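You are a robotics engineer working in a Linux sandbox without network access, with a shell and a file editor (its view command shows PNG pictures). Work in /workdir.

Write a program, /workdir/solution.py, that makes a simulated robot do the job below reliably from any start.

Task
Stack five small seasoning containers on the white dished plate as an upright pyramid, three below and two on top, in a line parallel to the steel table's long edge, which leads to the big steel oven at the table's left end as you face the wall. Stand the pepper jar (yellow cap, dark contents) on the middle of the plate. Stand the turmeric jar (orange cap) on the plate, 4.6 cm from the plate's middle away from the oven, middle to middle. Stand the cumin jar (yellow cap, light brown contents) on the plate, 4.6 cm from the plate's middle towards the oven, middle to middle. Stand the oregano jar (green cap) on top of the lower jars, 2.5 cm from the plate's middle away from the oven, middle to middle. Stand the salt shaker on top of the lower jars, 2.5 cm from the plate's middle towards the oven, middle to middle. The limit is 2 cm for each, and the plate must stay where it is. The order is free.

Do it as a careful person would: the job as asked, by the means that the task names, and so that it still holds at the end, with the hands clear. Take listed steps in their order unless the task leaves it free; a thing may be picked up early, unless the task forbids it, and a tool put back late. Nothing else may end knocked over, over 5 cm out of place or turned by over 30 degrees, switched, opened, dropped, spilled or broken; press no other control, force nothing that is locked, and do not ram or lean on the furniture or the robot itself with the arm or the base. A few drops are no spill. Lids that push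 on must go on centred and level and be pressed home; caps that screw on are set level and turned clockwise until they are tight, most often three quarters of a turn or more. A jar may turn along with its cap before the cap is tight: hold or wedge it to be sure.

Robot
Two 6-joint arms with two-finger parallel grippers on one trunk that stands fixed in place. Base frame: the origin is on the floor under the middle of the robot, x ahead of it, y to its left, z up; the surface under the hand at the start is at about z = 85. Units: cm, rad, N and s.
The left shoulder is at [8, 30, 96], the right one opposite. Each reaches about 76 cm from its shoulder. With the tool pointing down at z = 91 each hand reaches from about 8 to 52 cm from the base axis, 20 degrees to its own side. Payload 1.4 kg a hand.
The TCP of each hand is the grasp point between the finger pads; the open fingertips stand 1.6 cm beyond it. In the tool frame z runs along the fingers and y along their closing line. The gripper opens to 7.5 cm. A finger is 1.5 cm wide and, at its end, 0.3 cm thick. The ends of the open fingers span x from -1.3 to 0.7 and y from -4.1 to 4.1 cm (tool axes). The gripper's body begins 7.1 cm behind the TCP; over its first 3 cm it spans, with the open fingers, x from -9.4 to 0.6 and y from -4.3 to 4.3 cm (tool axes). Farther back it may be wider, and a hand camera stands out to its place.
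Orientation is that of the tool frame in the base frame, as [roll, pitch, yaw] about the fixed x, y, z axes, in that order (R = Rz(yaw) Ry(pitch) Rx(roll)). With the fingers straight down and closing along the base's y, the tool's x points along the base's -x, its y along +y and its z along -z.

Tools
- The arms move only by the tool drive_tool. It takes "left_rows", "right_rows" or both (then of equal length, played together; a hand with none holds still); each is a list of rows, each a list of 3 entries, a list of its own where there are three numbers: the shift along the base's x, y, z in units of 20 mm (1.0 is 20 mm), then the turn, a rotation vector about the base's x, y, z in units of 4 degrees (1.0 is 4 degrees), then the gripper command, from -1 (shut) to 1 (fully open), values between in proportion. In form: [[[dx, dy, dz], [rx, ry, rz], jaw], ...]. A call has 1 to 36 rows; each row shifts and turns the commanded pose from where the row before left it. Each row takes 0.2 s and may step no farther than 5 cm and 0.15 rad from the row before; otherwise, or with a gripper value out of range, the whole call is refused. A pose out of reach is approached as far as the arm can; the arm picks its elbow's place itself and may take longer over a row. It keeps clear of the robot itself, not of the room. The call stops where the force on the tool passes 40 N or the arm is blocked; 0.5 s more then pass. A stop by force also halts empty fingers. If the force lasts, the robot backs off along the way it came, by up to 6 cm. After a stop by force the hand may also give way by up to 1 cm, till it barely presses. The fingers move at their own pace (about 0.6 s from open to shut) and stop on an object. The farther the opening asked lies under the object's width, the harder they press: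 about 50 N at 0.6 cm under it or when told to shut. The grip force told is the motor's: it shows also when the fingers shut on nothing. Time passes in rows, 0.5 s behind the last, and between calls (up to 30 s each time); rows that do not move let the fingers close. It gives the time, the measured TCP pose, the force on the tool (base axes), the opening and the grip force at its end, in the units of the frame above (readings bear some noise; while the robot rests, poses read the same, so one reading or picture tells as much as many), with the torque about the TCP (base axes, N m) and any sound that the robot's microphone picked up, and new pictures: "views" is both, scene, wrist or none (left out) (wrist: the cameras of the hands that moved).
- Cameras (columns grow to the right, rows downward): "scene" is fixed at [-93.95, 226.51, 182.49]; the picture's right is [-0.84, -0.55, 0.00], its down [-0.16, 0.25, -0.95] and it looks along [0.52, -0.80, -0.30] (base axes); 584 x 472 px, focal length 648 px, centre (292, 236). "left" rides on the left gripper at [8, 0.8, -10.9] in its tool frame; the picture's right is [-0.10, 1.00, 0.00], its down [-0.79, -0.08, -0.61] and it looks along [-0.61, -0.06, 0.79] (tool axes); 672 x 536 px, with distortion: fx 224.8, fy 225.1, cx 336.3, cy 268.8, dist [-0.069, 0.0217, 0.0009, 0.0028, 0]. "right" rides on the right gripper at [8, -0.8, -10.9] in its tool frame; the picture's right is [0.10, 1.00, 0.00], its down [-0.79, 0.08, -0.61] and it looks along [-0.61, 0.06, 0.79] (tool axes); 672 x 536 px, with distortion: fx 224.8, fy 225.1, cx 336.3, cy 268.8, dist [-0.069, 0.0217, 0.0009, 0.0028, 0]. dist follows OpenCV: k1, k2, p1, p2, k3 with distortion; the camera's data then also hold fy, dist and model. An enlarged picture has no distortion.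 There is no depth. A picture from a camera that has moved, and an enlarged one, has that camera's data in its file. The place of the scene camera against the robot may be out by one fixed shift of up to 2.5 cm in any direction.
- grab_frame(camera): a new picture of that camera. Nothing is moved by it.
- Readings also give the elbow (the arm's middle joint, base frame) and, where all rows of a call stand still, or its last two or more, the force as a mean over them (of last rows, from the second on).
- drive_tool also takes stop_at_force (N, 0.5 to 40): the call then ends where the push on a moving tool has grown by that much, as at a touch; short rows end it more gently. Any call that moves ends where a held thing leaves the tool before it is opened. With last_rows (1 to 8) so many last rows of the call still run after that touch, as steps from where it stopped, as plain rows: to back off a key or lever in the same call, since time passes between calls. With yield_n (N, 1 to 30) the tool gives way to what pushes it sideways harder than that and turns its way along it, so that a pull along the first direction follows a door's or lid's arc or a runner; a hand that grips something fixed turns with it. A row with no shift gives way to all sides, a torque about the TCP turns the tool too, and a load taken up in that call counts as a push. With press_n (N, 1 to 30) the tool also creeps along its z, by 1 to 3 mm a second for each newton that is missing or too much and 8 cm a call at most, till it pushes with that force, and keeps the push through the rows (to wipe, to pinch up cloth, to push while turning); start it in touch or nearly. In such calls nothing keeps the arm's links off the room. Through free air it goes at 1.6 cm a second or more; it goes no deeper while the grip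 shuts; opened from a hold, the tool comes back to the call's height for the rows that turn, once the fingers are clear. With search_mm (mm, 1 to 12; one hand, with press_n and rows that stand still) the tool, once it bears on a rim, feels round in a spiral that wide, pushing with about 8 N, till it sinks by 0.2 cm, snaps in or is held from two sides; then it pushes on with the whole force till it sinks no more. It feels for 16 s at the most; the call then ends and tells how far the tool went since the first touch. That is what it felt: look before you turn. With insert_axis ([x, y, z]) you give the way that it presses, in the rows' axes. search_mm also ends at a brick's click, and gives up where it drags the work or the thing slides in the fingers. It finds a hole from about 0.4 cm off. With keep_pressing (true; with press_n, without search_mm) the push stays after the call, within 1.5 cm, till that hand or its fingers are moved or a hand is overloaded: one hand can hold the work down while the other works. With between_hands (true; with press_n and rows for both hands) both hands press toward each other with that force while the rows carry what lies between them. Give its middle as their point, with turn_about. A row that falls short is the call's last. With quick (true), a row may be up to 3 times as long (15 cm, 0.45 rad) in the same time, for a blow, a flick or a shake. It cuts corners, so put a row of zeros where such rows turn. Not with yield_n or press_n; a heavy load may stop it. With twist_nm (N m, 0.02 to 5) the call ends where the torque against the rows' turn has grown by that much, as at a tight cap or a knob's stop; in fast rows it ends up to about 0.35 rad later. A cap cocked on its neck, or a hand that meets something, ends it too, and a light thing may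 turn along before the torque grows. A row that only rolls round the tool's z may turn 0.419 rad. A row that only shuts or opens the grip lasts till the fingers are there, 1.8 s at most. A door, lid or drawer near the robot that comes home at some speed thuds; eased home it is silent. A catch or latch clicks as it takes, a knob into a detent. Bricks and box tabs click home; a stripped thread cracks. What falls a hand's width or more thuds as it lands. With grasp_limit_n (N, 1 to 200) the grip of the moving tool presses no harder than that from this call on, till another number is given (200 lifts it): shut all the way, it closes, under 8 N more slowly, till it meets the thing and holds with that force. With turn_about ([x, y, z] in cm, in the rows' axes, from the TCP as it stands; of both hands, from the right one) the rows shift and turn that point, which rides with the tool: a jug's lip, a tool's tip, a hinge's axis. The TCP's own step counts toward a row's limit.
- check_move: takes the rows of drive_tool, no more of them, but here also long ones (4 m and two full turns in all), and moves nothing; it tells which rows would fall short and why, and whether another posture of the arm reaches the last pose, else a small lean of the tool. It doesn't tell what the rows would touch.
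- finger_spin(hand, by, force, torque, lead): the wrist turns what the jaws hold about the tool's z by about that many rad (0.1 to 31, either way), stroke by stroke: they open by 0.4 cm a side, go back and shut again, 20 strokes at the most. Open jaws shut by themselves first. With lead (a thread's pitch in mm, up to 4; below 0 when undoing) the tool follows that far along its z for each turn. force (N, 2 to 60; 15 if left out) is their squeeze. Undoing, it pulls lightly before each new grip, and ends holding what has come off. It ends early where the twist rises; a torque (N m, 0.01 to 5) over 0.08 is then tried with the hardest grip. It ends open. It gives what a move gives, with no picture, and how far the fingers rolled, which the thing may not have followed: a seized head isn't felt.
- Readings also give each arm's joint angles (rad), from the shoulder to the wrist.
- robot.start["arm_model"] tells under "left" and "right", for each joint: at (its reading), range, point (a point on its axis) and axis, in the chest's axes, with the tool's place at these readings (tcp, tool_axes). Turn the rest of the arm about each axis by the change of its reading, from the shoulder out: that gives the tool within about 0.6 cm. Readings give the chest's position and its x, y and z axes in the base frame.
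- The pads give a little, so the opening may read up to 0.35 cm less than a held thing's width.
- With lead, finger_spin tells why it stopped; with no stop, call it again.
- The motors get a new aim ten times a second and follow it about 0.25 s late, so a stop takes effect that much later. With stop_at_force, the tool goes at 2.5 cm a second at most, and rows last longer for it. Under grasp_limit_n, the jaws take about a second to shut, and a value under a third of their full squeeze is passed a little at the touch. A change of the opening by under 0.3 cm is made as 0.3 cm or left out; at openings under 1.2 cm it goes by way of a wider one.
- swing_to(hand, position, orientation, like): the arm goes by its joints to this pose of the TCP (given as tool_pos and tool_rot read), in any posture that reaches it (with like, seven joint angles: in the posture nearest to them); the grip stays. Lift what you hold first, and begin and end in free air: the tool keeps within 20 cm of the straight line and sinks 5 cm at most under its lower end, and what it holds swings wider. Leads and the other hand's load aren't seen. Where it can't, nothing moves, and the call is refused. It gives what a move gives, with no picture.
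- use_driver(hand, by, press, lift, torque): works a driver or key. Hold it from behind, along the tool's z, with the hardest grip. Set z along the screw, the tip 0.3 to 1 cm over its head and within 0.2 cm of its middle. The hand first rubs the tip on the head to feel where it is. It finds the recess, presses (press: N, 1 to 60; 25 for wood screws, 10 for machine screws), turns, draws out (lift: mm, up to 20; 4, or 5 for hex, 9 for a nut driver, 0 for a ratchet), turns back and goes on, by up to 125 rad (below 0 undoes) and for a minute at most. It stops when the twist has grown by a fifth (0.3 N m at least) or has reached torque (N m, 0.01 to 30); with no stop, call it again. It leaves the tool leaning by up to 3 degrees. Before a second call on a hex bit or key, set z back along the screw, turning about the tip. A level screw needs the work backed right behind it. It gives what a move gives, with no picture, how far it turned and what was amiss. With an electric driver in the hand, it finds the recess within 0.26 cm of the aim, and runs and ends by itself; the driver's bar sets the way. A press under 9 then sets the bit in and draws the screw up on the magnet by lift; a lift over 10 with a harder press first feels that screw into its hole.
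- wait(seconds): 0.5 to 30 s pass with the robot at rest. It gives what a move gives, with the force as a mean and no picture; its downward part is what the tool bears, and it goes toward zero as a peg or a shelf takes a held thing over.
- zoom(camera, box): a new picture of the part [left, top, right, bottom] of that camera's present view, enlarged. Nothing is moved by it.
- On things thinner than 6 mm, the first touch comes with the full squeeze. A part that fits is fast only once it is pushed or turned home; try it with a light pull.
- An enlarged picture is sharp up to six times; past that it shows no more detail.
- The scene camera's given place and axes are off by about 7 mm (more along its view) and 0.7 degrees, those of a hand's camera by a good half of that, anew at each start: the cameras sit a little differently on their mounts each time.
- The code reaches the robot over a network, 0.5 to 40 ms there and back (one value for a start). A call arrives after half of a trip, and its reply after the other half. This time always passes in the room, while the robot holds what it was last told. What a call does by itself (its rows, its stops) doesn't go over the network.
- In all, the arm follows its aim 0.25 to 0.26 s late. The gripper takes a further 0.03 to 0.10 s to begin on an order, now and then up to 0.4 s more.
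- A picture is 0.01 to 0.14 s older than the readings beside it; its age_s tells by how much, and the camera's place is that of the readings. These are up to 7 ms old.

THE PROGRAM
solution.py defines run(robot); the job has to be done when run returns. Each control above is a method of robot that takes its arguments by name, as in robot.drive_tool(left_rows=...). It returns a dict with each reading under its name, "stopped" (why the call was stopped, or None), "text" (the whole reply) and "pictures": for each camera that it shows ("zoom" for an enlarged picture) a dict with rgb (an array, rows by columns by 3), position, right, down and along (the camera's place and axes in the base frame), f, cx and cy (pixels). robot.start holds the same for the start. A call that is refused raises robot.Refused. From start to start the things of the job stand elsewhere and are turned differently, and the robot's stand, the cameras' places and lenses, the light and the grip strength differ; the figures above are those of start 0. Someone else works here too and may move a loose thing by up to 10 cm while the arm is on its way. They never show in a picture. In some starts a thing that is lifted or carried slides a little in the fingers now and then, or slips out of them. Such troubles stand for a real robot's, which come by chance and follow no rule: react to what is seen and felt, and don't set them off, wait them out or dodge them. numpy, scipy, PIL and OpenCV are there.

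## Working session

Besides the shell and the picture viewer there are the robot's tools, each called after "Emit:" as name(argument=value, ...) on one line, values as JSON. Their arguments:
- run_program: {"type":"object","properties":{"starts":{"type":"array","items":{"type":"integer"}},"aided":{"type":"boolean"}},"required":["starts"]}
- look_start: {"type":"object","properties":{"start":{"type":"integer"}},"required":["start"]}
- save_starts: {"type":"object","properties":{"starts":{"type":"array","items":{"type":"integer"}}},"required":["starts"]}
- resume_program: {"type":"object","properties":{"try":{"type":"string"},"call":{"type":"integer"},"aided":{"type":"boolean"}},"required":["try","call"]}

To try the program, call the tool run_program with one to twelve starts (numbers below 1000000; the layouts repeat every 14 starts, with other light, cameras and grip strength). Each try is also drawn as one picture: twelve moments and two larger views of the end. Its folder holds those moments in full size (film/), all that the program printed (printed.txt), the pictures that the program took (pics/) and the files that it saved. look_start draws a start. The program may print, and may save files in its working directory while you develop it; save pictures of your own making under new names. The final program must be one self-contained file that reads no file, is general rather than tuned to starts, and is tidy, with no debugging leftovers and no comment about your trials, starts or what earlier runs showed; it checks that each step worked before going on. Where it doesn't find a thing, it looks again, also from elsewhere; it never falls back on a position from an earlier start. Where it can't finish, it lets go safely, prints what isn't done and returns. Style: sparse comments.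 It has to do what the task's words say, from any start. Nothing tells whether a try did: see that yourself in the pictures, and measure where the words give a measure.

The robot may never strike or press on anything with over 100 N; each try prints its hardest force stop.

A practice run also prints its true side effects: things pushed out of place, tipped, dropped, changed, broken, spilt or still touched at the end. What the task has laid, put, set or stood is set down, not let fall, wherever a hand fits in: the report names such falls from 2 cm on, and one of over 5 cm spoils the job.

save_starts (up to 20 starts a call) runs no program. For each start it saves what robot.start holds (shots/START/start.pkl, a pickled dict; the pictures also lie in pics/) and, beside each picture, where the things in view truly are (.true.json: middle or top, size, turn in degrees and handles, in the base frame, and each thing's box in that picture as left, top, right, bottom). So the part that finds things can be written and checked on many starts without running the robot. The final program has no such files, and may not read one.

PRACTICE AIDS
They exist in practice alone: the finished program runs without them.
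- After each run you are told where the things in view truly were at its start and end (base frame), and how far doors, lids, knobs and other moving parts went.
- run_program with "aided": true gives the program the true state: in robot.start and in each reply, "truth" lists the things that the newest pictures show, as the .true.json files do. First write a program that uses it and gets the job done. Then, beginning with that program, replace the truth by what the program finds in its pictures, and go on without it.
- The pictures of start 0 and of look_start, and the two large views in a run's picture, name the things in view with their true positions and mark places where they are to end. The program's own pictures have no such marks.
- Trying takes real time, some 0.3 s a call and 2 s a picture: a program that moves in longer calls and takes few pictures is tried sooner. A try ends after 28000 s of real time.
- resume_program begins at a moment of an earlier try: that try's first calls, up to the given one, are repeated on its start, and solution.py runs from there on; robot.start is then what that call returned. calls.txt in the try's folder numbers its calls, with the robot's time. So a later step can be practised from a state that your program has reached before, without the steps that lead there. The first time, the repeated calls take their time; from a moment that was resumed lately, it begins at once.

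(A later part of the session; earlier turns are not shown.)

```bash
cd /workdir && cat src/c_world.py src/d_planner.py
```

```text
# Shares of a thing's outline: to count as seen, and to be believed in a new place.
SEEN, SURE = 0.4, 0.58


class Arm:
    """One arm: its readings and its calibration.

    The calibration holds joint offsets, the hand's shift and turn, the stand's shift,
    and the play in joints and place that changes from move to move.
    """
    STEADY = np.r_[np.radians([1.0, 1.2, 1.0, 2.5, 2.0, 3.0]), [0.4] * 3, np.radians([0.5] * 3), [0.2] * 3]
    PLAY = np.r_[np.radians([0.22, 0.08, 0.1, 0.12, 0.15, 0.15]), [0.06] * 3]

    def __init__(self, world, hand, start):
        self.world, self.hand, self.side = world, hand, SIDE[hand]
        self.index = world.reserve(24)
        self.play = slice(self.index.start + 15, self.index.stop)
        self.note(start)
        self.opening = OPEN
        self.lead = np.zeros(6)
        self.pictured_at = self.read[0]
        picture = start['pictures'][hand]
        height, width = picture['rgb'].shape[:2]
        wrist = picture['rgb'][height - 60:height - 15, width // 2 - 15:width // 2 + 40].mean((0, 1))
        self.gains = np.float32(np.clip(wrist[1] / wrist, 0.88, 1.14))
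        self.start_view = view = View(picture, self.gains)
        pos, rot = self.read
        self.mount = (view.pos - pos) @ rot, rot.T @ view.rot
        self.camera_shift = np.zeros(3)

    def note(self, reply):
        hand = self.hand
        self.read = np.array(reply[hand + '_tool_pos']), Rotation.from_euler('xyz', reply[hand + '_tool_rot']).as_matrix()
        self.width = reply[hand + '_width']

    def view_of(self, picture):
        view = View(picture, self.gains)
        rot = view.rot @ self.mount[1].T
        self.read = view.pos - rot @ self.mount[0], rot
        view.arm, view.readings = self, [(arm.read, arm.width) for arm in self.world.arms]
        return view

    def errors(self):
        state = self.world.state[self.index]
        return state[:6] + state[15:21], state[6:9], turn(state[9:12]), state[12:15] + state[21:]

    def pose(self):
        """Where the tool truly is."""
        joints, shift, twist, stand = self.errors()
        pos, rot = forward(self.hand, inverse(self.hand, *self.read)[0] + joints)[:2]
        return pos + rot @ shift + stand, rot @ twist

    def stance(self):
        return stance_of(*self.pose())

    def joints_for(self, pos, rot):
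        """The joint readings that bring the tool truly to a pose, and the reach left over."""
        joints, shift, twist, stand = self.errors()
        rot = rot @ twist.T
        q, spare = inverse(self.hand, pos - rot @ shift - stand, rot)
        q = q - joints
        return q, np.minimum(spare, (UPPER_ARM + FOREARM) * (1 - np.cos(np.maximum(q[..., 2], 0) / 2)))

    def reading_for(self, pos, rot):
        return forward(self.hand, self.joints_for(pos, rot)[0])[:2]

    def twists(self):
        pos, rot, points, axes = forward(self.hand, inverse(self.hand, *self.read)[0] + self.errors()[0])
        joints = np.r_[np.cross(points, axes).T, np.transpose(axes)]
        slide = np.eye(6, 3)
        twists = np.zeros((6, len(self.world.state)))
        twists[:, self.index] = np.c_[joints, slide @ rot, np.r_[np.cross(pos, rot.T).T, rot], slide, joints, slide]
        return twists

    def aim(self, view):
        pos, rot = self.pose()
        view.pos, view.rot = pos + rot @ (self.mount[0] + self.camera_shift), rot @ self.mount[1]

    def camera(self):
        """The camera where it is now, for projecting only."""
        view = copy.copy(self.start_view)
        self.aim(view)
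        return view

    def refresh_play(self):
        """The farther the arm has gone since it was last seen, the less of its play is known."""
        keep = 0.9 * np.exp(-np.linalg.norm(self.read[0] - self.pictured_at) / 3.0)
        self.pictured_at = self.read[0]
        world = self.world
        world.state[self.play] *= keep
        world.cov[self.play] *= keep
        world.cov[:, self.play] *= keep
        world.cov[self.play, self.play] += np.diag(self.PLAY ** 2 * (1 - keep ** 2))

    def loosen(self):
        self.world.cov[self.play, self.play] += np.diag((5 * self.PLAY) ** 2)

    def solids(self):
        """Convex clouds that cover the gripper: two fingers, its body, the wrist."""
        pos, rot = self.pose()
        heel = np.array([(x, y, -5.6) for x in (0.8, -9.3) for y in (0.0, 2.3)])
        clouds = [np.r_[finger_points(self.width, side), heel * [1, side, 1] + [0, side * self.width / 2, 0]]
                  for side in (-1, 1)]
        clouds.append(np.array(list(itertools.product((0.8, -9.4), (-4.5, 4.5), (-5.6, -9.0)))))
        clouds.append(rings([(3.1, -9.0), (3.1, -22.0)], CIRCLE[::6]) + [-4.3, 0, 0])
        return [pos + cloud @ rot.T for cloud in clouds]


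class World:
    """The estimate of everything, and its update from pictures."""
    HAND_LABEL = 255

    def __init__(self, start):
        self.state = np.zeros(0)
        self.bloom = self.reserve(1)
        self.arms = [Arm(self, hand, start) for hand in SIDE]
        self.pepper, self.cumin = Jar(self, 'pepper', 'yellow'), Jar(self, 'cumin', 'yellow')
        self.turmeric, self.oregano = Jar(self, 'turmeric', 'orange'), Jar(self, 'oregano', 'green')
        self.salt, self.plate = Shaker(self), Plate(self)
        self.timer = Thing(self, 'timer', 'red', TIMER_BODY, TIMER_CAP)
        self.containers = [self.pepper, self.cumin, self.turmeric, self.oregano, self.salt]
        self.things = self.containers + [self.timer, self.plate]
        self.extent = np.array([np.inf, -20.0]), np.array([-np.inf, 20.0])
        self.cov = np.zeros((len(self.state),) * 2)
        for arm in self.arms:
            self.cov[arm.index, arm.index] = np.diag(np.r_[Arm.STEADY, Arm.PLAY] ** 2)
        heights = [arm.index.start + 14 for arm in self.arms]
        self.cov[np.ix_(heights, heights)] += 0.7 ** 2

    def reserve(self, count):
        self.state = np.r_[self.state, np.zeros(count)]
        return slice(len(self.state) - count, len(self.state))

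    def forget(self, index, value):
        self.state[index] = value
        self.cov[index] = self.cov[:, index] = 0

    def other(self, arm):
        return self.arms[arm is self.arms[0]]

    def missing(self):
        """What the job needs and has not been seen where it should be, or has not been told apart."""
        return [thing for thing in self.containers + [self.plate]
                if thing.missing or (thing.colour == 'yellow' and not thing.shades)]

    def load_of(self, arm):
        return next((thing for thing in self.containers if thing.holder is arm), None)

    def known(self):
        return [thing for thing in self.things if thing.known]

    def in_view(self, view):
        found = []
        for thing in self.known():
            foot, frame = thing.frame(view)
            points = foot + np.r_[thing.body, thing.cap] @ frame
            ahead = view.depth(points) > 2.0
            if (ahead.all() or thing is self.plate) and (view.inside(view.project(points)) & ahead).any():
                found.append(thing)
        return found

    def label(self, thing, part):
        return 2 * self.things.index(thing) + part + 1

    def draw(self, view, things):
        """A picture of which part of which thing should show where, and each label's distance."""
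        shapes = []
        for thing in things:
            if thing is not self.plate:
                foot, frame = thing.frame(view)
                distance = np.linalg.norm(np.cross(foot - view.pos, frame[2])) if frame[2, 2] > 0.7 else \
                    np.linalg.norm(foot + frame[2] * thing.height / 2 - view.pos)
                distance = 0.2 if thing.holder is view.arm else distance
                shapes.append((distance, self.label(thing, 0), foot + thing.body @ frame))
                shapes.append((distance - 0.01, self.label(thing, 1), foot + thing.cap @ frame))
        for arm in self.arms:
            for cloud, own in zip(arm.solids(), (0.5, 0.5, 0.1, 0.1)):
                cloud = cloud[view.depth(cloud) > 0.5]
                if len(cloud) > 3:
                    distance = own if arm is view.arm else np.linalg.norm(cloud - view.pos, axis=1).min() - 1.0
                    shapes.append((distance, self.HAND_LABEL, cloud))
        labels = np.zeros(view.rgb.shape[:2], np.uint8)
        distances = np.full(labels.shape, 1e3, np.float32)
        for distance, label, cloud in sorted(shapes, key=lambda shape: -shape[0]):
            polygon = np.int32(view.polygon(cloud) * 4)
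            cv2.fillConvexPoly(labels, polygon, label, shift=2)
            cv2.fillConvexPoly(distances, polygon, float(distance), shift=2)
        return labels, distances

    def slopes(self, view, thing, points, normals):
        """Derivatives by the state of the points' places in the picture along the normals."""
        pixels = view.project(points)
        pull = np.stack([((view.project(points + 0.01 * step) - pixels) * normals).sum(1) for step in np.eye(3)], 1) / 0.01
        return np.c_[pull, np.cross(points, pull)] @ (thing.twists() - view.arm.twists())

    def solve(self, prior, slopes, errors, weights):
        """One Gauss-Newton step from the prior state; returns the covariance after it."""
        information = slopes.T @ (slopes * weights[:, None])
        cov = np.linalg.solve(np.eye(len(prior)) + self.cov @ information, self.cov)
        self.state = prior + cov @ slopes.T @ (weights * (errors + slopes @ (self.state - prior)))
        return (cov + cov.T) / 2

    def cap_spot(self, view, thing):
        """The cap's middle, its pixel and its area in the picture."""
        foot, frame = thing.frame(view)
        polygon = view.polygon(foot + thing.cap @ frame)
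        moments = cv2.moments(polygon)
        area = max(moments['m00'], 1e-6)
        return foot + frame[2] * thing.cap_height, np.array([moments['m10'], moments['m01']]) / area, area

    def match_caps(self, view, things):
        """Pair each coloured cap with the nearest patch that its uncertainty allows."""
        options = []
        for thing in things:
            if thing.colour:
                middle, pixel, area = self.cap_spot(view, thing)
                slopes = self.slopes(view, thing, np.array([middle, middle]), np.eye(2))
                spread = slopes @ self.cov @ slopes.T + np.eye(2) * (1.0 + 0.03 * area)
                for number, (centre, size) in enumerate(view.patches[thing.colour]):
                    miss = (centre - pixel) @ np.linalg.solve(spread, centre - pixel)
                    if miss < 14 and 0.15 < size / area < 3.0:
                        options.append((miss + 6 * np.log(size / area) ** 2, thing, number))
        pairs, taken = {}, set()
        for _, thing, number in sorted(options, key=lambda option: option[0]):
            if thing not in pairs and (thing.colour, number) not in taken:
                pairs[thing] = view.patches[thing.colour][number]
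                taken.add((thing.colour, number))
        return pairs

    def fit_caps(self, view, prior, pairs):
        cov = self.cov
        for step in range(4 if pairs else 0):
            slopes, errors, weights = [], [], []
            for thing, (centre, size) in pairs.items():
                middle, pixel, area = self.cap_spot(view, thing)
                noise = 1.0 + np.sqrt(area) * (0.05 + 0.5 * min(abs(1 - size / area), 1.0))
                slopes.append(self.slopes(view, thing, np.array([middle, middle]), np.eye(2)))
                errors.append(centre - pixel)
                weights.append(np.ones(2) / (noise ** 2 + (step > 0) * (errors[-1] @ errors[-1]) / 2))
            cov = self.solve(prior, *map(np.concatenate, (slopes, errors, weights)))
            view.arm.aim(view)
        return cov

    def find_edges(self, view, things, cov):
        """For each outline: its thing, itself, the part in sight, slopes, offsets to the edges, noise, doubt, and which were found."""
        labels, distances = self.draw(view, things)
        found = []
        for thing in things:
            for outline in thing.outlines(view):
                points, normals, tint, error, part = outline[:5]
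                pixels = view.project(points)
                scale = view.focal[0] / np.maximum(view.depth(points), 1.0)
                margin = (1.5 + 0.1 * scale)[:, None] * normals
                inner, outer = view.pick(labels, pixels - margin), view.pick(labels, pixels + 1.5 * margin)
                own = self.label(thing, part)
                if thing is self.plate:
                    clear = (inner == 0) & (outer == 0)
                else:
                    behind = view.pick(distances, pixels + 1.5 * margin) > view.pick(distances, pixels - margin) - 0.02
                    alike = [self.label(other, k) for other in things for k in (0, 1)
                             if other is not thing and tint in ('yellow', 'orange') and other.colour in ('yellow', 'orange')]
                    clear = (inner == own) & behind & ~np.isin(outer, alike + [own + 1] * (part == 0))
                clear &= view.inside(pixels, 5) & (view.depth(points) > 2.0)
                if clear.sum() < 3:
                    continue
                points, normals, pixels, scale = points[clear], normals[clear], pixels[clear], scale[clear]
                slopes = self.slopes(view, thing, points, normals)
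                slopes[:, self.bloom] = bool(tint)
                doubt = np.sqrt(np.maximum(np.einsum('ij,jk,ik->i', slopes, cov, slopes), 0))
                noise = np.hypot(0.25, error * scale * (4 if thing is self.timer else 1))
                reach = np.clip(3 * np.hypot(doubt, noise), 2.0, np.maximum(0.9 * scale, 4.0))
                offsets, contrast = view.edges(pixels, normals, reach, tint)
                good = contrast > max(9.0 if outline.optional else 3.0 if tint else 5.0, 0.3 * np.percentile(contrast, 80) * bool(tint))
                offsets = offsets - self.state[self.bloom] * bool(tint)
                found.append((thing, outline, clear.mean(), slopes, offsets, noise, doubt, good))
        return found

    def fit_edges(self, view, prior, things, cov, rounds):
        for _ in range(rounds):
            found = self.find_edges(view, things, cov)
            if not found:
                return cov, found
            slopes, offsets, noise, doubt, good = (np.concatenate([row[k] for row in found]) for k in range(3, 8))
            # Neighbouring points of one outline err alike, so each outline counts as a few points.
            shared = np.concatenate([np.full(len(row[7]), max(row[7].sum() / 10, 1.0)) for row in found])
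            start, errors, tolerance = self.state.copy(), offsets, np.hypot(noise, doubt)
            for _ in range(4):
                weights = good / (1 + (errors / (1.5 * tolerance)) ** 2) ** 2 / (noise ** 2 + 0.3 * (tolerance - noise) ** 2) / shared
                self.state = start
                cov = self.solve(prior, slopes, offsets, weights)
                errors = offsets - slopes @ (self.state - start)
< truncated lines 294-434 >
...a point."""
        on_plate = self.plate.known and np.linalg.norm((point - self.plate.foot)[:2]) < PLATE_RIM[0] - 1
        return np.r_[point[:2], TABLE + PLATE_FLOOR * on_plate]

    def cap_feet(self, view, thing):
        """Places where a patch of the right colour and size could be its cap, with the patch's area."""
        self.recall(view)
        spots = []
        for centre, size in view.patches[thing.colour]:
            foot = self.ground(view.at_height(centre, TABLE + thing.cap_height))
            foot[:2] = view.at_height(centre, foot[2] + thing.cap_height)[:2]
            if on_table(foot, 8.0) and 0.45 < size / (cv2.contourArea(view.polygon(foot + thing.cap)) + 1) < 1.9:
                spots.append((foot, size))
        return spots

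    def candidates(self, view, thing, others):
        """Where else a missing thing might be: foot, axis and spread."""
        if not thing.colour:
            foot, score = self.sweep(thing, [view] + [other for other in others if other is not view])
            self.recall(view)
            return [(foot if thing is self.plate else self.ground(foot), UP, 0.7)] * bool(score > 0.3)
        explained = [self.cap_spot(view, other) for other in self.in_view(view)
                     if other.colour == thing.colour and other is not thing and not other.missing]
        return [(foot, UP, 2.5) for foot, _ in self.cap_feet(view, thing)
                if all(np.linalg.norm(view.project(foot + UP * thing.cap_height) - centre) > 0.8 * np.sqrt(area)
                       for _, centre, area in explained)][:3]

    def sweep(self, thing, views):
        """Search the table for a white thing. Returns the best foot and its score."""
        feet = np.stack(np.meshgrid(np.arange(32, 92, 0.5), np.arange(-75, 75, 0.5), [TABLE]), -1).reshape(-1, 3)
        total, seen = np.zeros(len(feet)), np.zeros(len(feet))
        groups = thing.probe_groups == np.unique(thing.probe_groups)[:, None]
        for view in views:
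            self.recall(view)
            others = [other for other in self.in_view(view) if other is not thing]
            hidden = cv2.dilate(self.draw(view, others)[0], np.ones((3, 3), np.uint8)) > 0
            white = np.log(view.soft.min(2) + 15)
            frames = frame_facing(UP, view.pos - feet)
            inner, outer = (view.project(feet[:, None] + probe @ frames) for probe in (thing.probe_in, thing.probe_out))
            clear = view.inside(inner) & view.inside(outer) & ~view.pick(hidden, inner) & ~view.pick(hidden, outer)
            step = np.clip(view.pick(white, inner) - view.pick(white, outer), -0.2, 0.5) * 2
            counts = clear @ groups.T.astype(float)
            means = np.where(counts > 0, (step * clear) @ groups.T / np.maximum(counts, 1), 1.0)
            weight = clear.mean(1) ** 2
            total += weight * (means.min(1) + (step * clear).sum(1) / np.maximum(clear.sum(1), 1)) / 2
            seen += weight
        score = total / (seen + 0.5)
        for other in self.known():
            if other is not thing and not other.misses and self.plate not in (other, thing):
                score[np.linalg.norm(feet - other.foot, axis=1) < other.radius + thing.radius - 0.7] = 0
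        return feet[score.argmax()], score.max()


def on_table(foot, slack=0.0):
    return 32 - slack < foot[0] < 92 + slack and abs(foot[1]) < 75 + slack


PITCHES = np.arange(35.0, 77.0, 4.0)
HEADINGS = np.arange(-90.0, 91.0, 6.0)
HOVER = TABLE + 17.5
NEAR = 5.0
CARRY_HEIGHT = 2.2
CAMERA = np.array([8.7, 0.0, -11.8])


def hand_balls(side, width):
    """Balls that cover the gripper: tool x, y, z, radius, and the room that each should have."""
    z = np.array([1.7, 1.1, 0.5, -0.2, -1.0, -1.8, -2.6, -3.5, -4.5, -5.6])
    half = np.interp(z, [-5.6, -4.2, -2.3, -1.25, 0.2, 1.8], [2.3, 1.9, 1.1, 0.7, 0.47, 0.25]) / 2
    back = np.interp(z, [-5.6, -3.0, 1.7], [-7.5, -4.5, -0.45])
    room = np.interp(z, [-5.6, 0.0], [1.2, 0.5])
    balls = [np.c_[(0.75 - half) * (1 - k) + (back + half) * k, finger * (width / 2 + half), z, half, room]
             for finger in (-1, 1) for k in (0, 0.5, 1)]
    balls.append([(x, y, -8.4, 1.9, 1.5) for x in (-0.9, -4.4, -7.9) for y in (-2.8, 0, 2.8)])
    balls.append([(x, 0, -12.2, 1.0, 1.5) for x in (0, 2, 4, 6)] + [(*CAMERA + [0, 0.8 * side, 0], 2.0, 1.2)])
    balls.append([(-4.3, 0, z, 3.5, 1.5) for z in (-12.0, -16.7)])
    return np.concatenate(balls)


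def link_balls(hand, q):
    elbow, knuckle, wrist = forward(hand, q)[2][2:5]
    centres = [(knuckle + wrist) / 2] + [knuckle + k * (elbow - knuckle) for k in (0, 0.25, 0.5, 0.75, 1)]
    return np.stack(centres, -2), np.tile([4.0, 1.5], (len(centres), 1))


def load_balls(thing):
    foot, axis = thing.local()
    frame = frame_facing(axis, np.array([0.0, 1.0, 0.0]))
    radius = thing.radius
    rim = rings([(radius - 0.3, 0.3)], CIRCLE[::4])
    core = np.outer(np.linspace(radius, thing.height - radius + 0.5, 5), UP)
    sizes = np.r_[[0.3] * len(rim), [radius] * len(core)]
    return np.c_[foot + np.r_[rim, core] @ frame, sizes, np.ones(len(sizes))]


def shifted(stance, up=0.0, back=0.0, along_y=0.0):
    stance = np.array(stance, float)
    heading = np.radians(stance[..., 4])
    stance[..., 0] -= back * np.cos(heading)
    stance[..., 1] += along_y - back * np.sin(heading)
    stance[..., 2] += up
    return stance


def gripping(point, pitch, heading):
    """The stance that holds a thing round a point of its axis."""
    return shifted(np.stack(np.broadcast_arrays(*point, pitch, heading), -1), back=0.3)


def backed(stance, distance):
    return shifted(stance, up=0.65 * distance, back=0.75 * distance)


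def standing(thing, goal, heading):
    """The stance that holds a held thing upright with its foot on the goal."""
    foot, axis = thing.local()
    stance = np.stack(np.broadcast_arrays(*goal, np.degrees(np.arctan2(-axis[0], -axis[2])), heading), -1)
    stance[..., :3] -= pose_of(stance)[1] @ foot
    return stance


def hovering(stance):
    """A stance behind and above, with the fingers and the camera over all jars on the table."""
    camera_drop = -pose_of(stance)[1][..., 2, :] @ CAMERA
    height = np.maximum(HOVER, HOVER - 3.3 + camera_drop)
    return shifted(stance, up=np.maximum(height - stance[..., 2], 5.0), back=6.5)


def effort(start, end):
    """Length of a move in cm, with turns counted in."""
    step = end - start
    return np.maximum(np.linalg.norm(step[..., :3], axis=-1), np.linalg.norm(step[..., 3:], axis=-1) / 1.6)


Grasp = namedtuple('Grasp', 'rating arm height width pitch heading')


class Planner:
    def __init__(self, world):
        self.world = world
        self.random = np.random.default_rng(0)
        self.variety = 0.0

    def posts(self, arm, skip=(), floor=TABLE):
        """Upright cylinders (x, y, radius, bottom, top) that cover what an arm must keep off."""
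        posts = [(50.0, 0.0, 500.0, 0.0, floor), (0.0, 0.0, 16.0, 0.0, 150.0)]
        for thing in self.world.known():
            if not thing.holder and thing not in skip:
                posts += thing.posts()
        if arm:
            other = self.world.other(arm)
            pos, rot = other.pose()
            balls = hand_balls(other.side, OPEN)[[0, 30, 64, 73, 75]]
            for x, y, z in np.r_[pos + balls[:, :3] @ rot.T, link_balls(other.hand, other.joints_for(pos, rot)[0])[0]]:
                posts.append((x, y, 7.5, z - 7.5, z + 7.5))
        return np.array(posts)

    @staticmethod
    def ease(arm, stances):
        """How far stances are from the arm's limits: 1 is comfortable, 0 is at the limit."""
        q, spare = arm.joints_for(*pose_of(stances))
        margin = np.minimum(q - JOINT_LOW, JOINT_HIGH - q)
        return np.minimum((spare - 0.3) / 2.5, (margin[..., [0, 1, 3, 4, 5]].min(-1) - 0.03) / 0.25)

    @staticmethod
    def room(arm, stances, width, posts, load=None, least=0.0):
        """For each stance, the smallest ratio of a gap to the gap wanted there."""
        pos, rot = pose_of(stances)
        balls = hand_balls(arm.side, width)
        if load:
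            balls = np.r_[balls, load_balls(load)]
        links, link_sizes = link_balls(arm.hand, arm.joints_for(pos, rot)[0])
        centres = np.concatenate([pos[:, None] + balls[:, :3] @ rot.transpose(0, 2, 1), links], 1)
        radius, wanted = np.r_[balls[:, 3:], link_sizes].T
        ratios = np.full(centres.shape[:2], np.inf)
        for x, y, post_radius, bottom, top in posts:
            out = np.hypot(centres[..., 0] - x, centres[..., 1] - y) - post_radius
            over = np.maximum(centres[..., 2] - top, bottom - centres[..., 2])
            gaps = np.where((out > 0) & (over > 0), np.hypot(out, over), np.maximum(out, over)) - radius
            ratios = np.minimum(ratios, gaps / np.maximum(wanted, least * np.interp(top - TABLE, [0, 2, 6], [0.5, 0.75, 1.0])))
        return ratios.min(1)

    def rate(self, arm, thing, stances, width):
        """For stances at a thing: how safely the hand, opened to a width, comes to it and leaves it."""
        flat = stances.reshape(-1, 5)
        near, hover = backed(flat, NEAR), hovering(flat)
        ease = np.min([self.ease(arm, stage) for stage in (flat, shifted(flat, up=3.5), hover)], 0)
        rating, fit = np.full(len(flat), -9.0), ease > 0
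        if fit.any():
            posts = self.posts(arm, [thing])
            stages = flat, (flat + near) / 2, near, (near + hover) / 2
            room = np.min([self.room(arm, stage[fit], width, posts) for stage in stages], 0)
            rating[fit] = np.minimum(room, 1 + 0.2 * np.minimum(room - 1, 2)) + 0.5 * (np.minimum(ease[fit], 1) - 1)
        straight = np.degrees(np.arctan2(flat[:, 1] - 30 * arm.side, flat[:, 0] - 6))
        return (rating - 0.001 * abs(flat[:, 4] - straight) - 0.002 * abs(straight)).reshape(stances.shape[:-1])

    def transfer(self, thing, foot, goal):
        """The best way to bring a standing thing to a goal; the grip on the body is the safer if it fits."""
        grid = np.meshgrid(PITCHES, HEADINGS, indexing='ij')
        options = []
        for (height, width), bonus in zip(thing.grips, (0.8, 0.0)):
            picks, places = gripping(foot + UP * height, *grid), gripping(goal + UP * height, *grid)
            for arm in self.world.arms:
                pick = self.rate(arm, thing, picks, width + 2.2)
                place = self.rate(arm, thing, places, width + 0.9).max(1, keepdims=True)
                worst = np.minimum(pick, place)
                score = worst + 0.3 * (pick + place) - 0.0003 * (grid[0] - 50) ** 2 + bonus * (worst > 0.6)
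                score += self.variety * (self.random.normal(size=score.shape) + self.random.normal()) * (worst > 0.5)
                best = np.unravel_index(score.argmax(), score.shape)
                options.append((score[best], Grasp(worst[best], arm, height, width, *picks[best][3:])))
        return max(options, key=lambda option: option[0])[1]

    def delivery(self, thing, goal):
        """The rating and the heading of the best way to stand a held thing on a goal."""
        arm = thing.holder
        rating = self.rate(arm, thing, standing(thing, goal, HEADINGS), arm.width + 0.9)
        best = np.argmax(rating - 0.0005 * abs(HEADINGS - arm.stance()[4]))
        return rating[best], HEADINGS[best]

    def widest(self, arm, stance, thing, width, extras):
        """The widest opening that keeps the fingers off the neighbours."""
        posts = self.posts(arm, [thing])
        stances = np.array([backed(stance, distance) for distance in (0, 1.2, 2.5, NEAR)])
        fitting = [extra for extra in extras if self.room(arm, stances, width + extra, posts).min() > 0.5 + 0.2 * extra]
        return min(width + max(fitting, default=min(extras)), OPEN)

    def free_spots(self, thing, near):
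        """Places on the table, well apart from all else, the nearest to a point first."""
        low, high = self.world.extent
        spots = np.stack(np.meshgrid(*(np.arange(a + 2.5, b - 2.4, 3.0) for a, b in zip(low, high)), [TABLE]), -1).reshape(-1, 3)
        spots = np.r_[[np.r_[np.clip(near[:2], low + 2.5, high - 2.5), TABLE]], spots]
        for x, y, radius, _, _ in self.posts(None, [thing])[1:]:
            spots = spots[np.hypot(spots[:, 0] - x, spots[:, 1] - y) > radius + 5.5]
        return spots[np.argsort(np.linalg.norm(spots - near, axis=1))]

    def waypoints(self, start, end):
        """Columns of stances at both ends and scattered round them."""
        share = np.r_[0, 1, np.clip(self.random.uniform(-0.3, 1.5, 70), 0, 1)][:, None]
        scatter = self.random.normal(size=(len(share), 5)) * self.random.uniform(0.3, 1.0, share.shape) * [13, 13, 0, 0, 20]
        scatter[:2] = 0
        levels = np.r_[min(start[2], end[2]) + np.array([0, 1.5, 4, 10, 15, 22]), max(start[2], end[2])]
        stances = np.repeat(start + share * (end - start) + scatter, len(levels), 0)
        stances[:, 2] = np.tile(levels, len(share))
        return stances

    def route(self, arm, end, load=None):
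        """Stances that lead the hand clear to `end`; a load is kept low, an empty hand above all jars."""
        ends = np.array([arm.stance(), end])
        posts = self.posts(arm, floor=TABLE if load else TABLE + JAR_CAP[-1][1])
        room = partial(self.room, arm, width=arm.width if load else OPEN, posts=posts, load=load, least=2.0)
        end_room, end_ease = room(ends), self.ease(arm, ends)

        def fault(stances):
            # Close to the ends, no more is asked for than they have themselves.
            slack = 0.05 * effort(stances[:, None], ends) - 0.1
            return (np.maximum(np.minimum((end_room + slack).min(1), 1.0) - room(stances), 0)
                    + np.maximum(np.minimum((end_ease + 0.3 * slack).min(1), 0.3) - self.ease(arm, stances), 0))

        nodes = self.waypoints(*ends)
        nodes = np.r_[ends, nodes[fault(nodes) < 0.2]]
        lengths, heights = effort(nodes[:, None], nodes), nodes[:, 2] - nodes[:, 2].min()
        risks = (np.minimum(np.linspace(heights[:, None], heights[None], 7), 3.5) ** 2).mean(0)
        costs = 5 + lengths * (1 + 0.3 * risks * bool(load))
        faults = {}
        for _ in range(1500):
            before = dijkstra(costs, indices=0, return_predecessors=True)[1]
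            path = [1]
            while path[0]:
                path.insert(0, before[path[0]])
            legs = list(zip(path, path[1:]))
            fresh = [leg for leg in legs if leg not in faults]
            for i, j in fresh:
                faults[i, j] = fault(np.linspace(nodes[i], nodes[j], int(lengths[i, j] / 1.2) + 2)).max()
                costs[i, j] += 600 * faults[i, j] ** 2 + 1e4 * (faults[i, j] > 0.45)
            if not fresh:
                if max(faults[leg] for leg in legs) > 0.45:
                    break
                return nodes[path[1:]]
        raise Trouble(f'no clear way for the {arm.hand} arm')
```

```bash
cd /workdir && cat src/e_job.py; cat dev/build.sh; cat dev/spy.py
```

```text
PARK = (36, 38, 111, 56, -30)
LOOKOUTS = [(35, 36, 112, 40, 5), (42, 18, 113, 47, -8), PARK, (52, 28, 112, 44, -5),
            (30, 24, 108, 26, -10), (42, 46, 110, 48, 15), (46, 16, 112, 48, -35)]
# For each container: its place along y from the plate's middle, and what it stands on.
PYRAMID = {'pepper': (0.0, ()), 'turmeric': (-4.6, ()), 'cumin': (4.6, ()),
           'oregano': (-2.5, ('pepper', 'turmeric')), 'salt': (2.5, ('pepper', 'cumin'))}
GRIP_FORCE = 30
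EMPTY = 2.4
MOST_STEPS = 30
FAST, CARRY, SLOW = 3.0, 1.3, 0.8


def mirrored(stance, arm):
    return np.array(stance, float) * [1, arm.side, 1, 1, arm.side]


class Hands:
    """Moving and looking."""

    def __init__(self, robot):
        self.robot = robot
        self.world = World(robot.start)
        self.planner = Planner(self.world)

    def drive(self, arm, shifts, turns, **options):
        jaw = 2 * arm.opening / OPEN - 1
        rows = [[list(shift / 2), list(np.degrees(twist) / 4), jaw] for shift, twist in zip(shifts, turns)]
        for first in range(0, len(rows), 36):
            reply = self.robot.drive_tool(**{arm.hand + '_rows': rows[first:first + 36]}, **options)
            for each in self.world.arms:
                each.note(reply)
            load = self.world.load_of(arm)
            if load and arm.width < EMPTY:
                load.drop()
                raise Trouble(f'the {load.name} slipped out')
            if reply['stopped']:
                arm.lead = np.zeros(6)
                raise Trouble(f"the {arm.hand} arm was stopped: {reply['stopped']}")

    def grip(self, arm, opening):
        arm.opening = opening
        self.drive(arm, np.zeros((2, 3)), np.zeros((2, 3)), grasp_limit_n=GRIP_FORCE)

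    def move(self, arm, stance, pace, **options):
        """Go straight to a stance, starting and ending gently; pace is the longest row in cm."""
        start = arm.stance()
        length = effort(start, stance)
        share = (1 - np.cos(np.linspace(0, np.pi, int(np.ceil(1.55 * length / pace)) + 2)[:, None])) / 2
        q = arm.joints_for(*pose_of(start + share * (stance - start)))[0]
        q += (1 - share) * (inverse(arm.hand, *arm.read)[0] - q[0])
        # Friction holds each joint back, so its aim leads the way it is going.
        lead, gain = arm.lead, np.interp(length, [0.5, 2.0], [0.3, 2.5])
        for row, step in enumerate(np.diff(q, axis=0), 1):
            arm.lead = np.clip(arm.lead + gain * step, -JOINT_LAG, JOINT_LAG)
            q[row] += arm.lead - lead
        pos, rot = forward(arm.hand, q)[:2]
        self.drive(arm, np.diff(pos, axis=0), turn_between(rot[:-1], rot[1:]), **options)

    def settle(self, arm, stance, tolerance, pace=SLOW):
        """The joints stop short of their aim, so move again until the readings agree."""
        for _ in range(5):
            miss = arm.stance() - stance
            if np.linalg.norm(miss[:3]) < tolerance and abs(miss[3:]).max() < 1 + 3 * tolerance:
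                break
            self.move(arm, stance, pace)

    def lift(self, arm, height):
        stance = shifted(arm.stance(), up=height)
        for _ in range(3):
            if arm.stance()[2] < stance[2] - 0.5:
                self.move(arm, stance, SLOW)

    def travel(self, arm, stance):
        """Bring an empty hand to a stance."""
        if effort(arm.stance(), stance) > 2.5:
            for corner in self.planner.route(arm, stance):
                if effort(arm.stance(), corner) > 1.5:
                    self.move(arm, corner, FAST)

    def park(self, arm):
        self.travel(arm, mirrored(PARK, arm))

    def picture(self, arm):
        return arm.view_of(self.robot.grab_frame(camera=arm.hand)['pictures'][arm.hand])

    def look(self, arm, seek=False):
        """Update the estimate from this arm's camera. Returns the things that were seen."""
        return self.world.observe(self.picture(arm), [] if seek else None)

    def watch(self, arm, point):
        """Like look, with an enlarged picture around a point."""
        view = arm.camera()
        pixel = view.project(point)
        if view.depth(point) < 5 or not view.inside(pixel, 20):
            return set()
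        half = np.clip(15 * view.focal[0] / view.depth(point), 48, 150) * np.array([1.2, 1.0])
        pixel = np.clip(pixel, half, view.size - half)
        box = [int(value) for value in np.r_[pixel - half, pixel + half]]
        return self.world.observe(arm.view_of(self.robot.zoom(camera=arm.hand, box=box)['pictures']['zoom']))

    def check(self, arm, thing, seek=False):
        """Look at a thing, from the other hand too if this one does not see it."""
        if thing not in self.look(arm, seek):
            self.watch(self.world.other(arm), thing.foot + UP * 4)

    def survey(self):
        """Raise the hands, find where their cameras sit, and make the first map."""
        world, views = self.world, []
        for arm in world.arms:
            fingers = [arm.start_view]
            for stance in (shifted(arm.stance(), up=11), mirrored(LOOKOUTS[0], arm)):
                self.move(arm, stance, FAST)
                fingers.append(self.picture(arm))
            arm.camera_shift = find_camera_shift(fingers, arm.mount)
            views.append(fingers[-1])
        for lookout in LOOKOUTS[1:3]:
            for arm in world.arms:
                self.move(arm, mirrored(lookout, arm), FAST)
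                views.append(self.picture(arm))
        world.align(views)
        for view in views:
            world.observe(view)
        for view in views:
            world.observe(view, views)

    def search(self):
        """Look from one place after another until nothing is missing."""
        world, views = self.world, []
        for lookout in [PARK] + LOOKOUTS:
            if not world.missing():
                break
            for arm in world.arms:
                self.travel(arm, mirrored(lookout, arm))
                views.append(self.picture(arm))
                world.observe(views[-1], views)
        if world.missing():
            raise Lost('not found: ' + ', '.join(thing.name for thing in world.missing()))
        world.take_stock()


class Job(Hands):
    def __init__(self, robot):
        super().__init__(robot)
        self.placings = Counter()

    def pick(self, thing, grasp):
        arm, planned = grasp.arm, thing.foot

        def stance(distance=0.0):
            foot, axis = thing.pose()
            return backed(gripping(foot + axis * grasp.height, grasp.pitch, grasp.heading), distance)

        def confirm(spread):
            thing.loosen((spread, spread, 0.0))
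            self.check(arm, thing, seek=True)
            if thing.missing or np.linalg.norm(thing.foot - planned) > 2.0:
                raise Trouble(f'the {thing.name} is not where it was')

        self.park(self.world.other(arm))
        self.travel(arm, hovering(stance()))
        confirm(0.5)
        self.grip(arm, self.planner.widest(arm, stance(), thing, grasp.width, (1.6, 2.2, 3.2)))
        self.settle(arm, stance(NEAR), 0.6, CARRY)
        confirm(0.2)
        self.settle(arm, stance(), 0.5)
        confirm(0.1)
        self.settle(arm, stance(), 0.3)
        self.grip(arm, 0.0)
        if abs(arm.width - grasp.width) > 0.6:
            self.grip(arm, grasp.width + 1.6)
            thing.misses += 1
            raise Trouble(f'the fingers missed the {thing.name}')
        thing.put(*thing.pose(), spread=0.25, tilt=2.0, holder=arm)
        self.lift(arm, CARRY_HEIGHT)

    def check_hold(self, thing, seek=False):
        self.check(thing.holder, thing, seek)
        if thing.missing:
            raise Trouble(f'the {thing.name} is not seen in the hand')

    def carry(self, thing, stance_now):
        """Bring a load to stance_now(); plan anew whenever it slides or something else has moved."""
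        world, arm = self.world, thing.holder

        def layout():
            return np.array([each.local()[0] for each in world.things])

        self.check_hold(thing, seek=True)
        for _ in range(6):
            clearance = thing.foot[2] - world.ground(thing.foot)[2]
            if clearance < CARRY_HEIGHT - 0.7:
                self.lift(arm, CARRY_HEIGHT - clearance)
            path, planned = [arm.stance(), *self.planner.route(arm, stance_now(), thing)], layout()
            if effort(*path[-2:]) > 13:
                path.insert(-1, path[-1] + (path[-2] - path[-1]) * 8 / effort(*path[-2:]))
            for corner in path[1:]:
                if effort(arm.stance(), corner) > 1.0:
                    self.settle(arm, corner, 0.9, CARRY)
                    self.check_hold(thing, seek=thing.foot[2] < TABLE + 6)
                    if (np.linalg.norm(layout() - planned, axis=1) > np.where([each.holder for each in world.things], 0.7, 1.5)).any():
                        break
            else:
                return
        raise Trouble(f'the {thing.name} does not stay put in the hand')

    def place(self, thing, goal_now, needs=(), away=0):
        """Stand the held thing on goal_now(), which hangs on the things `needs`; come in from the side `away` along y."""
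        arm, observer = thing.holder, self.world.other(thing.holder)
        heading = None

        def stance(up=0.0, aside=0.0):
            return shifted(standing(thing, goal_now(), heading), up=up, along_y=aside * away)

        def approach():
            nonlocal heading
            rating, heading = self.planner.delivery(thing, goal_now())
            if rating < 0.2 or needs and self.world.held_at(thing) > thing.height - 0.2:
                raise Trouble(f'the {thing.name} has to be taken anew')
            return stance(3.0 if needs and goal_now()[2] < TABLE + 2 else 2.2, 1.8)

        def check():
            self.check_hold(thing)
            self.watch(observer, goal_now() + UP * 3)
            if any(other.misses > 2 for other in needs) or np.linalg.norm(goal_now() - planned) > 1.5:
                raise Trouble(f'the place of the {thing.name} has changed')

        self.carry(thing, approach)
        planned = goal_now()
        self.watch(observer, planned + UP * 3)
        if any(other.misses for other in needs):
            check()
        self.settle(arm, stance(1.0, 0.4), 0.5)
        for _ in range(3):
            check()
            if np.linalg.norm((arm.stance() - stance())[:2]) < 0.25:
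                break
            self.settle(arm, stance(0.7), 0.25)
        for _ in range(3):
            self.move(arm, stance(-0.15), SLOW / 2)
            check()
            if thing.foot[2] < goal_now()[2] + 0.2:
                break
        self.release(thing, goal_now()[2])
        self.watch(observer, thing.foot + UP * 3)

    def release(self, thing, height):
        arm = thing.holder
        opening = self.planner.widest(arm, arm.stance(), thing, arm.width, (0.9, 1.4, 2.0, 2.8))
        thing.put(np.r_[thing.foot[:2], height], spread=(0.25, 0.25, 0.1), tilt=1.5)
        self.grip(arm, opening)
        self.withdraw(arm)
        self.look(arm)

    def withdraw(self, arm):
        start = arm.stance()
        if start[2] < HOVER - 2 or self.planner.room(arm, start[None], OPEN, self.planner.posts(arm), least=1.8)[0] < 1:
            if arm.opening:
                self.move(arm, backed(start, NEAR), SLOW)
                self.move(arm, hovering(start), FAST)
            else:
                self.move(arm, shifted(start, up=max(HOVER - start[2], 4.0)), CARRY)
        self.grip(arm, OPEN)

    def set_aside(self, thing):
        """Stand a held thing on the nearest free place of the table."""
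        for spot in self.planner.free_spots(thing, thing.foot)[:25]:
            if self.planner.delivery(thing, spot)[0] > 0.6:
                return self.place(thing, lambda: spot)
        raise Trouble(f'no free place for the {thing.name}')

    def lower_blindly(self, thing):
        """Last resort: go down until the thing meets something, and let go."""
        arm, ground = thing.holder, self.world.ground(thing.foot)[2]
        with suppress(Trouble):
            self.move(arm, shifted(arm.stance(), up=ground - thing.foot[2] - 0.3), SLOW, stop_at_force=10)
        if thing.holder:
            self.release(thing, ground)

    def free_hands(self):
        for arm in self.world.arms:
            for way in (self.set_aside, self.set_aside, self.lower_blindly):
                if self.world.load_of(arm):
                    with suppress(Trouble):
                        self.grip(arm, 0.0)
                        way(self.world.load_of(arm))
            self.withdraw(arm)

    def supports(self, thing):
        return [getattr(self.world, name) for name in PYRAMID[thing.name][1]]

    def goal(self, thing):
        """Where a container's foot belongs, with a little air to its neighbours."""
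        along, supports = PYRAMID[thing.name][0], self.supports(thing)
        if supports:
            tops = [foot + axis * JAR_CAP[-1][1] for foot, axis in map(Thing.pose, supports)]
            middle = np.mean(tops, 0)
            return np.array([middle[0], middle[1] + 0.2 * np.sign(along), max(top[2] for top in tops)])
        middle = (self.world.pepper if along else self.world.plate).foot
        return np.array([middle[0], middle[1] + along + 0.2 * np.sign(along), TABLE + PLATE_FLOOR])

    def in_place(self, thing):
        along, supports = PYRAMID[thing.name]
        foot, axis = thing.pose()
        miss = foot - self.world.plate.foot - [0, along, PLATE_FLOOR + JAR_CAP[-1][1] * bool(supports)]
        return not thing.missing and np.linalg.norm(miss[:2]) < 1.6 and abs(miss[2]) < 0.8 and angle_between(axis, UP) < 8

    def in_the_way(self, thing):
        """The containers that rest on a thing or keep it from its goal, the highest first."""
        goal, found = self.goal(thing), []
        for other in self.world.containers:
            over = [np.linalg.norm((other.foot - foot)[:2]) < 4.2 and other.foot[2] > foot[2] + 5 for foot in (thing.foot, goal)]
            beside = not self.in_place(other) and np.linalg.norm(other.foot - goal) < 6.0
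            if other is not thing and (any(over) or beside):
                found.append(other)
        return sorted(found, key=lambda other: -other.foot[2])

    def undone(self):
        """What is left to do, in order. While nothing is on top, the lower row is held to a closer limit."""
        world = self.world
        stacked = any(thing.foot[2] > TABLE + 5 for thing in world.containers)
        return [thing for thing in (getattr(world, name) for name in PYRAMID) if not self.in_place(thing)
                or not stacked and self.placings[thing] < 3 and np.linalg.norm(thing.foot - self.goal(thing)) > 0.8]

    def shift(self, thing, spots, then=None):
        """Stand a thing on the best of some free spots, to be moved on from there to `then`."""
        def rating(spot):
            legs = [(thing.foot, spot)] + ([(spot, then)] if then is not None else [])
            return min(min(self.planner.transfer(thing, *leg).rating for leg in legs), 1.0)

        if not len(spots):
            raise Lost(f'no free place for the {thing.name}')
        spot = max(spots, key=rating)
        self.pick(thing, self.planner.transfer(thing, thing.foot, spot))
        self.place(thing, lambda: spot)

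    def advance(self, thing):
        """One step towards a container's goal."""
        world, planner = self.world, self.planner
        while self.in_the_way(thing):
            other = self.in_the_way(thing)[0]
            other = next((top for top in self.in_the_way(other) if top.foot[2] > other.foot[2] + 5), other)
            return self.shift(other, planner.free_spots(other, other.foot - [12, 0, 0])[:30:5])
        goal, along = self.goal(thing), PYRAMID[thing.name][0]
        grasp = planner.transfer(thing, thing.foot, goal)
        if grasp.rating < 0.4:
            return self.shift(thing, planner.free_spots(thing, np.array([50.0, 0.0, TABLE]))[:60:6], goal)
        self.pick(thing, grasp)
        self.place(thing, lambda: self.goal(thing), self.supports(thing) or [world.pepper if along else world.plate], np.sign(along))
        self.placings[thing] += 1
        planner.variety = 0.0

    def work(self):
        world = self.world
        self.survey()
        for _ in range(MOST_STEPS):
            try:
                self.free_hands()
                for arm in world.arms:
                    self.park(arm)
                self.search()
                if not self.undone():
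                    for arm in world.arms:
                        self.park(arm)
                        self.look(arm, seek=True)
                    if not self.undone() and not world.missing():
                        return
                else:
                    self.advance(self.undone()[0])
            except Trouble as trouble:
                print(trouble)
                self.planner.variety += 0.04
        raise Lost('too many tries')

    def give_up(self, reason):
        with suppress(Trouble, self.robot.Refused):
            self.free_hands()
            for arm in self.world.arms:
                self.park(arm)
        print(f'Stopped, {reason}. Not in place:', ', '.join(thing.name for thing in self.world.containers if not self.in_place(thing)))


def run(robot):
    job = Job(robot)
    try:
        job.work()
        print('The pyramid stands.')
    except (Lost, Trouble, robot.Refused) as reason:
        job.give_up(reason)
#!/bin/bash
cd /workdir
cat src/[a-g]_*.py > solution.py
[ "$1" = final ] || cat dev/spy.py >> solution.py
python -m py_compile solution.py && wc -l solution.py


# ---- practice only ----
import pickle, time, traceback, zlib
LOG = dict(calls=[], notes=[], obs=[])
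def strip(reply):
    return {**reply, 'pictures': {k: {a: b for a, b in v.items() if a != 'rgb'} for k, v in reply.get('pictures', {}).items()}}
class Spy:
    def __init__(self, robot):
        self.r = robot; self.start = robot.start; self.Refused = robot.Refused; self.t = 0; self.count = 0
        LOG['start'] = strip(self.start)
    def __getattr__(self, name):
        def call(**kw):
            reply = getattr(self.r, name)(**kw)
            LOG['calls'].append((name, kw, strip(reply)))
            self.t = reply.get('time_s', self.t)
            for p in reply.get('pictures', {}).values():
                p['number'] = self.count; p['truth'] = reply.get('truth', []); self.count += 1
            return reply
        return call
def note(*a):
    LOG['notes'].append('[%d %.0fs] ' % (len(LOG['calls']), SPY.t) + ' '.join(str(x) for x in a))
def short(x):
    if isinstance(x, (Thing,)): return x.name
    if isinstance(x, Arm): return x.hand
    if isinstance(x, (np.ndarray, np.floating, float)): return np.array2string(np.asarray(x), precision=2, suppress_small=True, separator=' ', max_line_width=999).replace('\n', '')
    if isinstance(x, (tuple, list, set)): return '(' + ','.join(short(y) for y in x) + ')'
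    if isinstance(x, dict): return '{' + ' '.join(short(k)[:3] + ':' + short(v) for k, v in x.items()) + '}'
    if isinstance(x, View): return 'view'
    return '' if callable(x) else str(x)
def trace(cls, name, before=False, after=True):
    if not hasattr(cls, name): return
    f = getattr(cls, name)
    def g(self, *a, **k):
        if before: note('>>', name, short(a))
        r = f(self, *a, **k)
        if after and not (name == 'discover' and not r): note('  ', name, short(a), '->', short(r))
        return r
    setattr(cls, name, g)
for n in ('survey', 'pick', 'place', 'withdraw', 'raise_up', 'set_aside', 'give_up', 'shift', 'release', 'lower_blindly', 'stand_up'): trace(Job, n, True, False)
for n in ('transfer', 'delivery', 'widest', 'route', 'free_spot'): trace(Planner, n)
_sweep = World.sweep
def sweep(self, thing, views):
    r = _sweep(self, thing, views); note('   sweep', thing.name, len(views), short(r)); return r
World.sweep = sweep
_view_of = Arm.view_of
def view_of(self, picture):
    v = _view_of(self, picture); v.number = picture.get('number'); v.truth = picture.get('truth', []); return v
Arm.view_of = view_of
_observe = World.observe
def observe(self, view, *a, **k):
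    LOG['obs'].append(dict(number=view.number, hand=view.arm.hand, state=self.state.copy(), cov=self.cov.copy(), readings=view.readings, truth=view.truth,
        things=[(t.name, t.rest_axis, t.holder and t.holder.hand, t.known, t.misses) for t in self.things],
        arms=[(a.pictured_at, a.camera_shift) for a in self.arms]))
    seen = _observe(self, view, *a, **k); r = self.shares
    errs = []
    for t in self.known():
        nm = {'salt': 'salt shaker', 'plate': 'side plate', 'timer': 'kitchen timer'}.get(t.name, 'spice jar')
        foot, axis = t.pose(); mid = foot + axis * {'salt shaker': 4.4, 'side plate': 1.0, 'kitchen timer': 1.7}.get(nm, 5.0)
        c = [(mid - x['centre'], x['tilt']) for x in view.truth if x['name'] == nm]
        if t in r:
            e = min(c, key=lambda e: np.linalg.norm(e[0])) if c else None
            errs.append('%s%s %.1f' % (t.name[:3], '*' if t.holder else '', r[t]) + (' %.1f,%.1f,%.1f' % tuple(e[0]) if e else '') + (' t%.0f/%s' % (angle_between(axis, UP), e and e[1]) if angle_between(axis, UP) > 0.7 or (e and e[1]) else ''))
    note('   obs', len(LOG['obs']) - 1, view.arm.hand[0], 'z' if not view.dist.any() else ' ', ' | '.join(errs))
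    if 'HOOK' in globals(): HOOK(self, view, r)
    return seen
World.observe = observe
_drive = Job.drive
def drive(self, arm, *a, **k):
    try: return _drive(self, arm, *a, **k)
    finally:
        r = LOG['calls'][-1][2]
        note('      drive', arm.hand[0], len(a[0]), short(arm.stance()), 'w', arm.width, 'F', r[arm.hand + '_ft_force'], r['stopped'] or '', 'SOUND' if 'sound' in r['text'].lower() else '')
Job.drive = drive
_print = print
def print(*a): note('!!', *a); _print('[%d]' % len(LOG['calls']), *a)
_put = Thing.put
_run = run
def run(robot):
    global SPY
    SPY = Spy(robot); t0 = time.process_time()
    try: _run(SPY)
    except Exception:
        note(traceback.format_exc()); print(traceback.format_exc()[-600:])
    note('cpu', time.process_time() - t0)
    if 'REPLAY' not in globals():
        open('notes.txt', 'w').write('\n'.join(LOG['notes']))
        pickle.dump(LOG, open('log.pkl', 'wb'))
```

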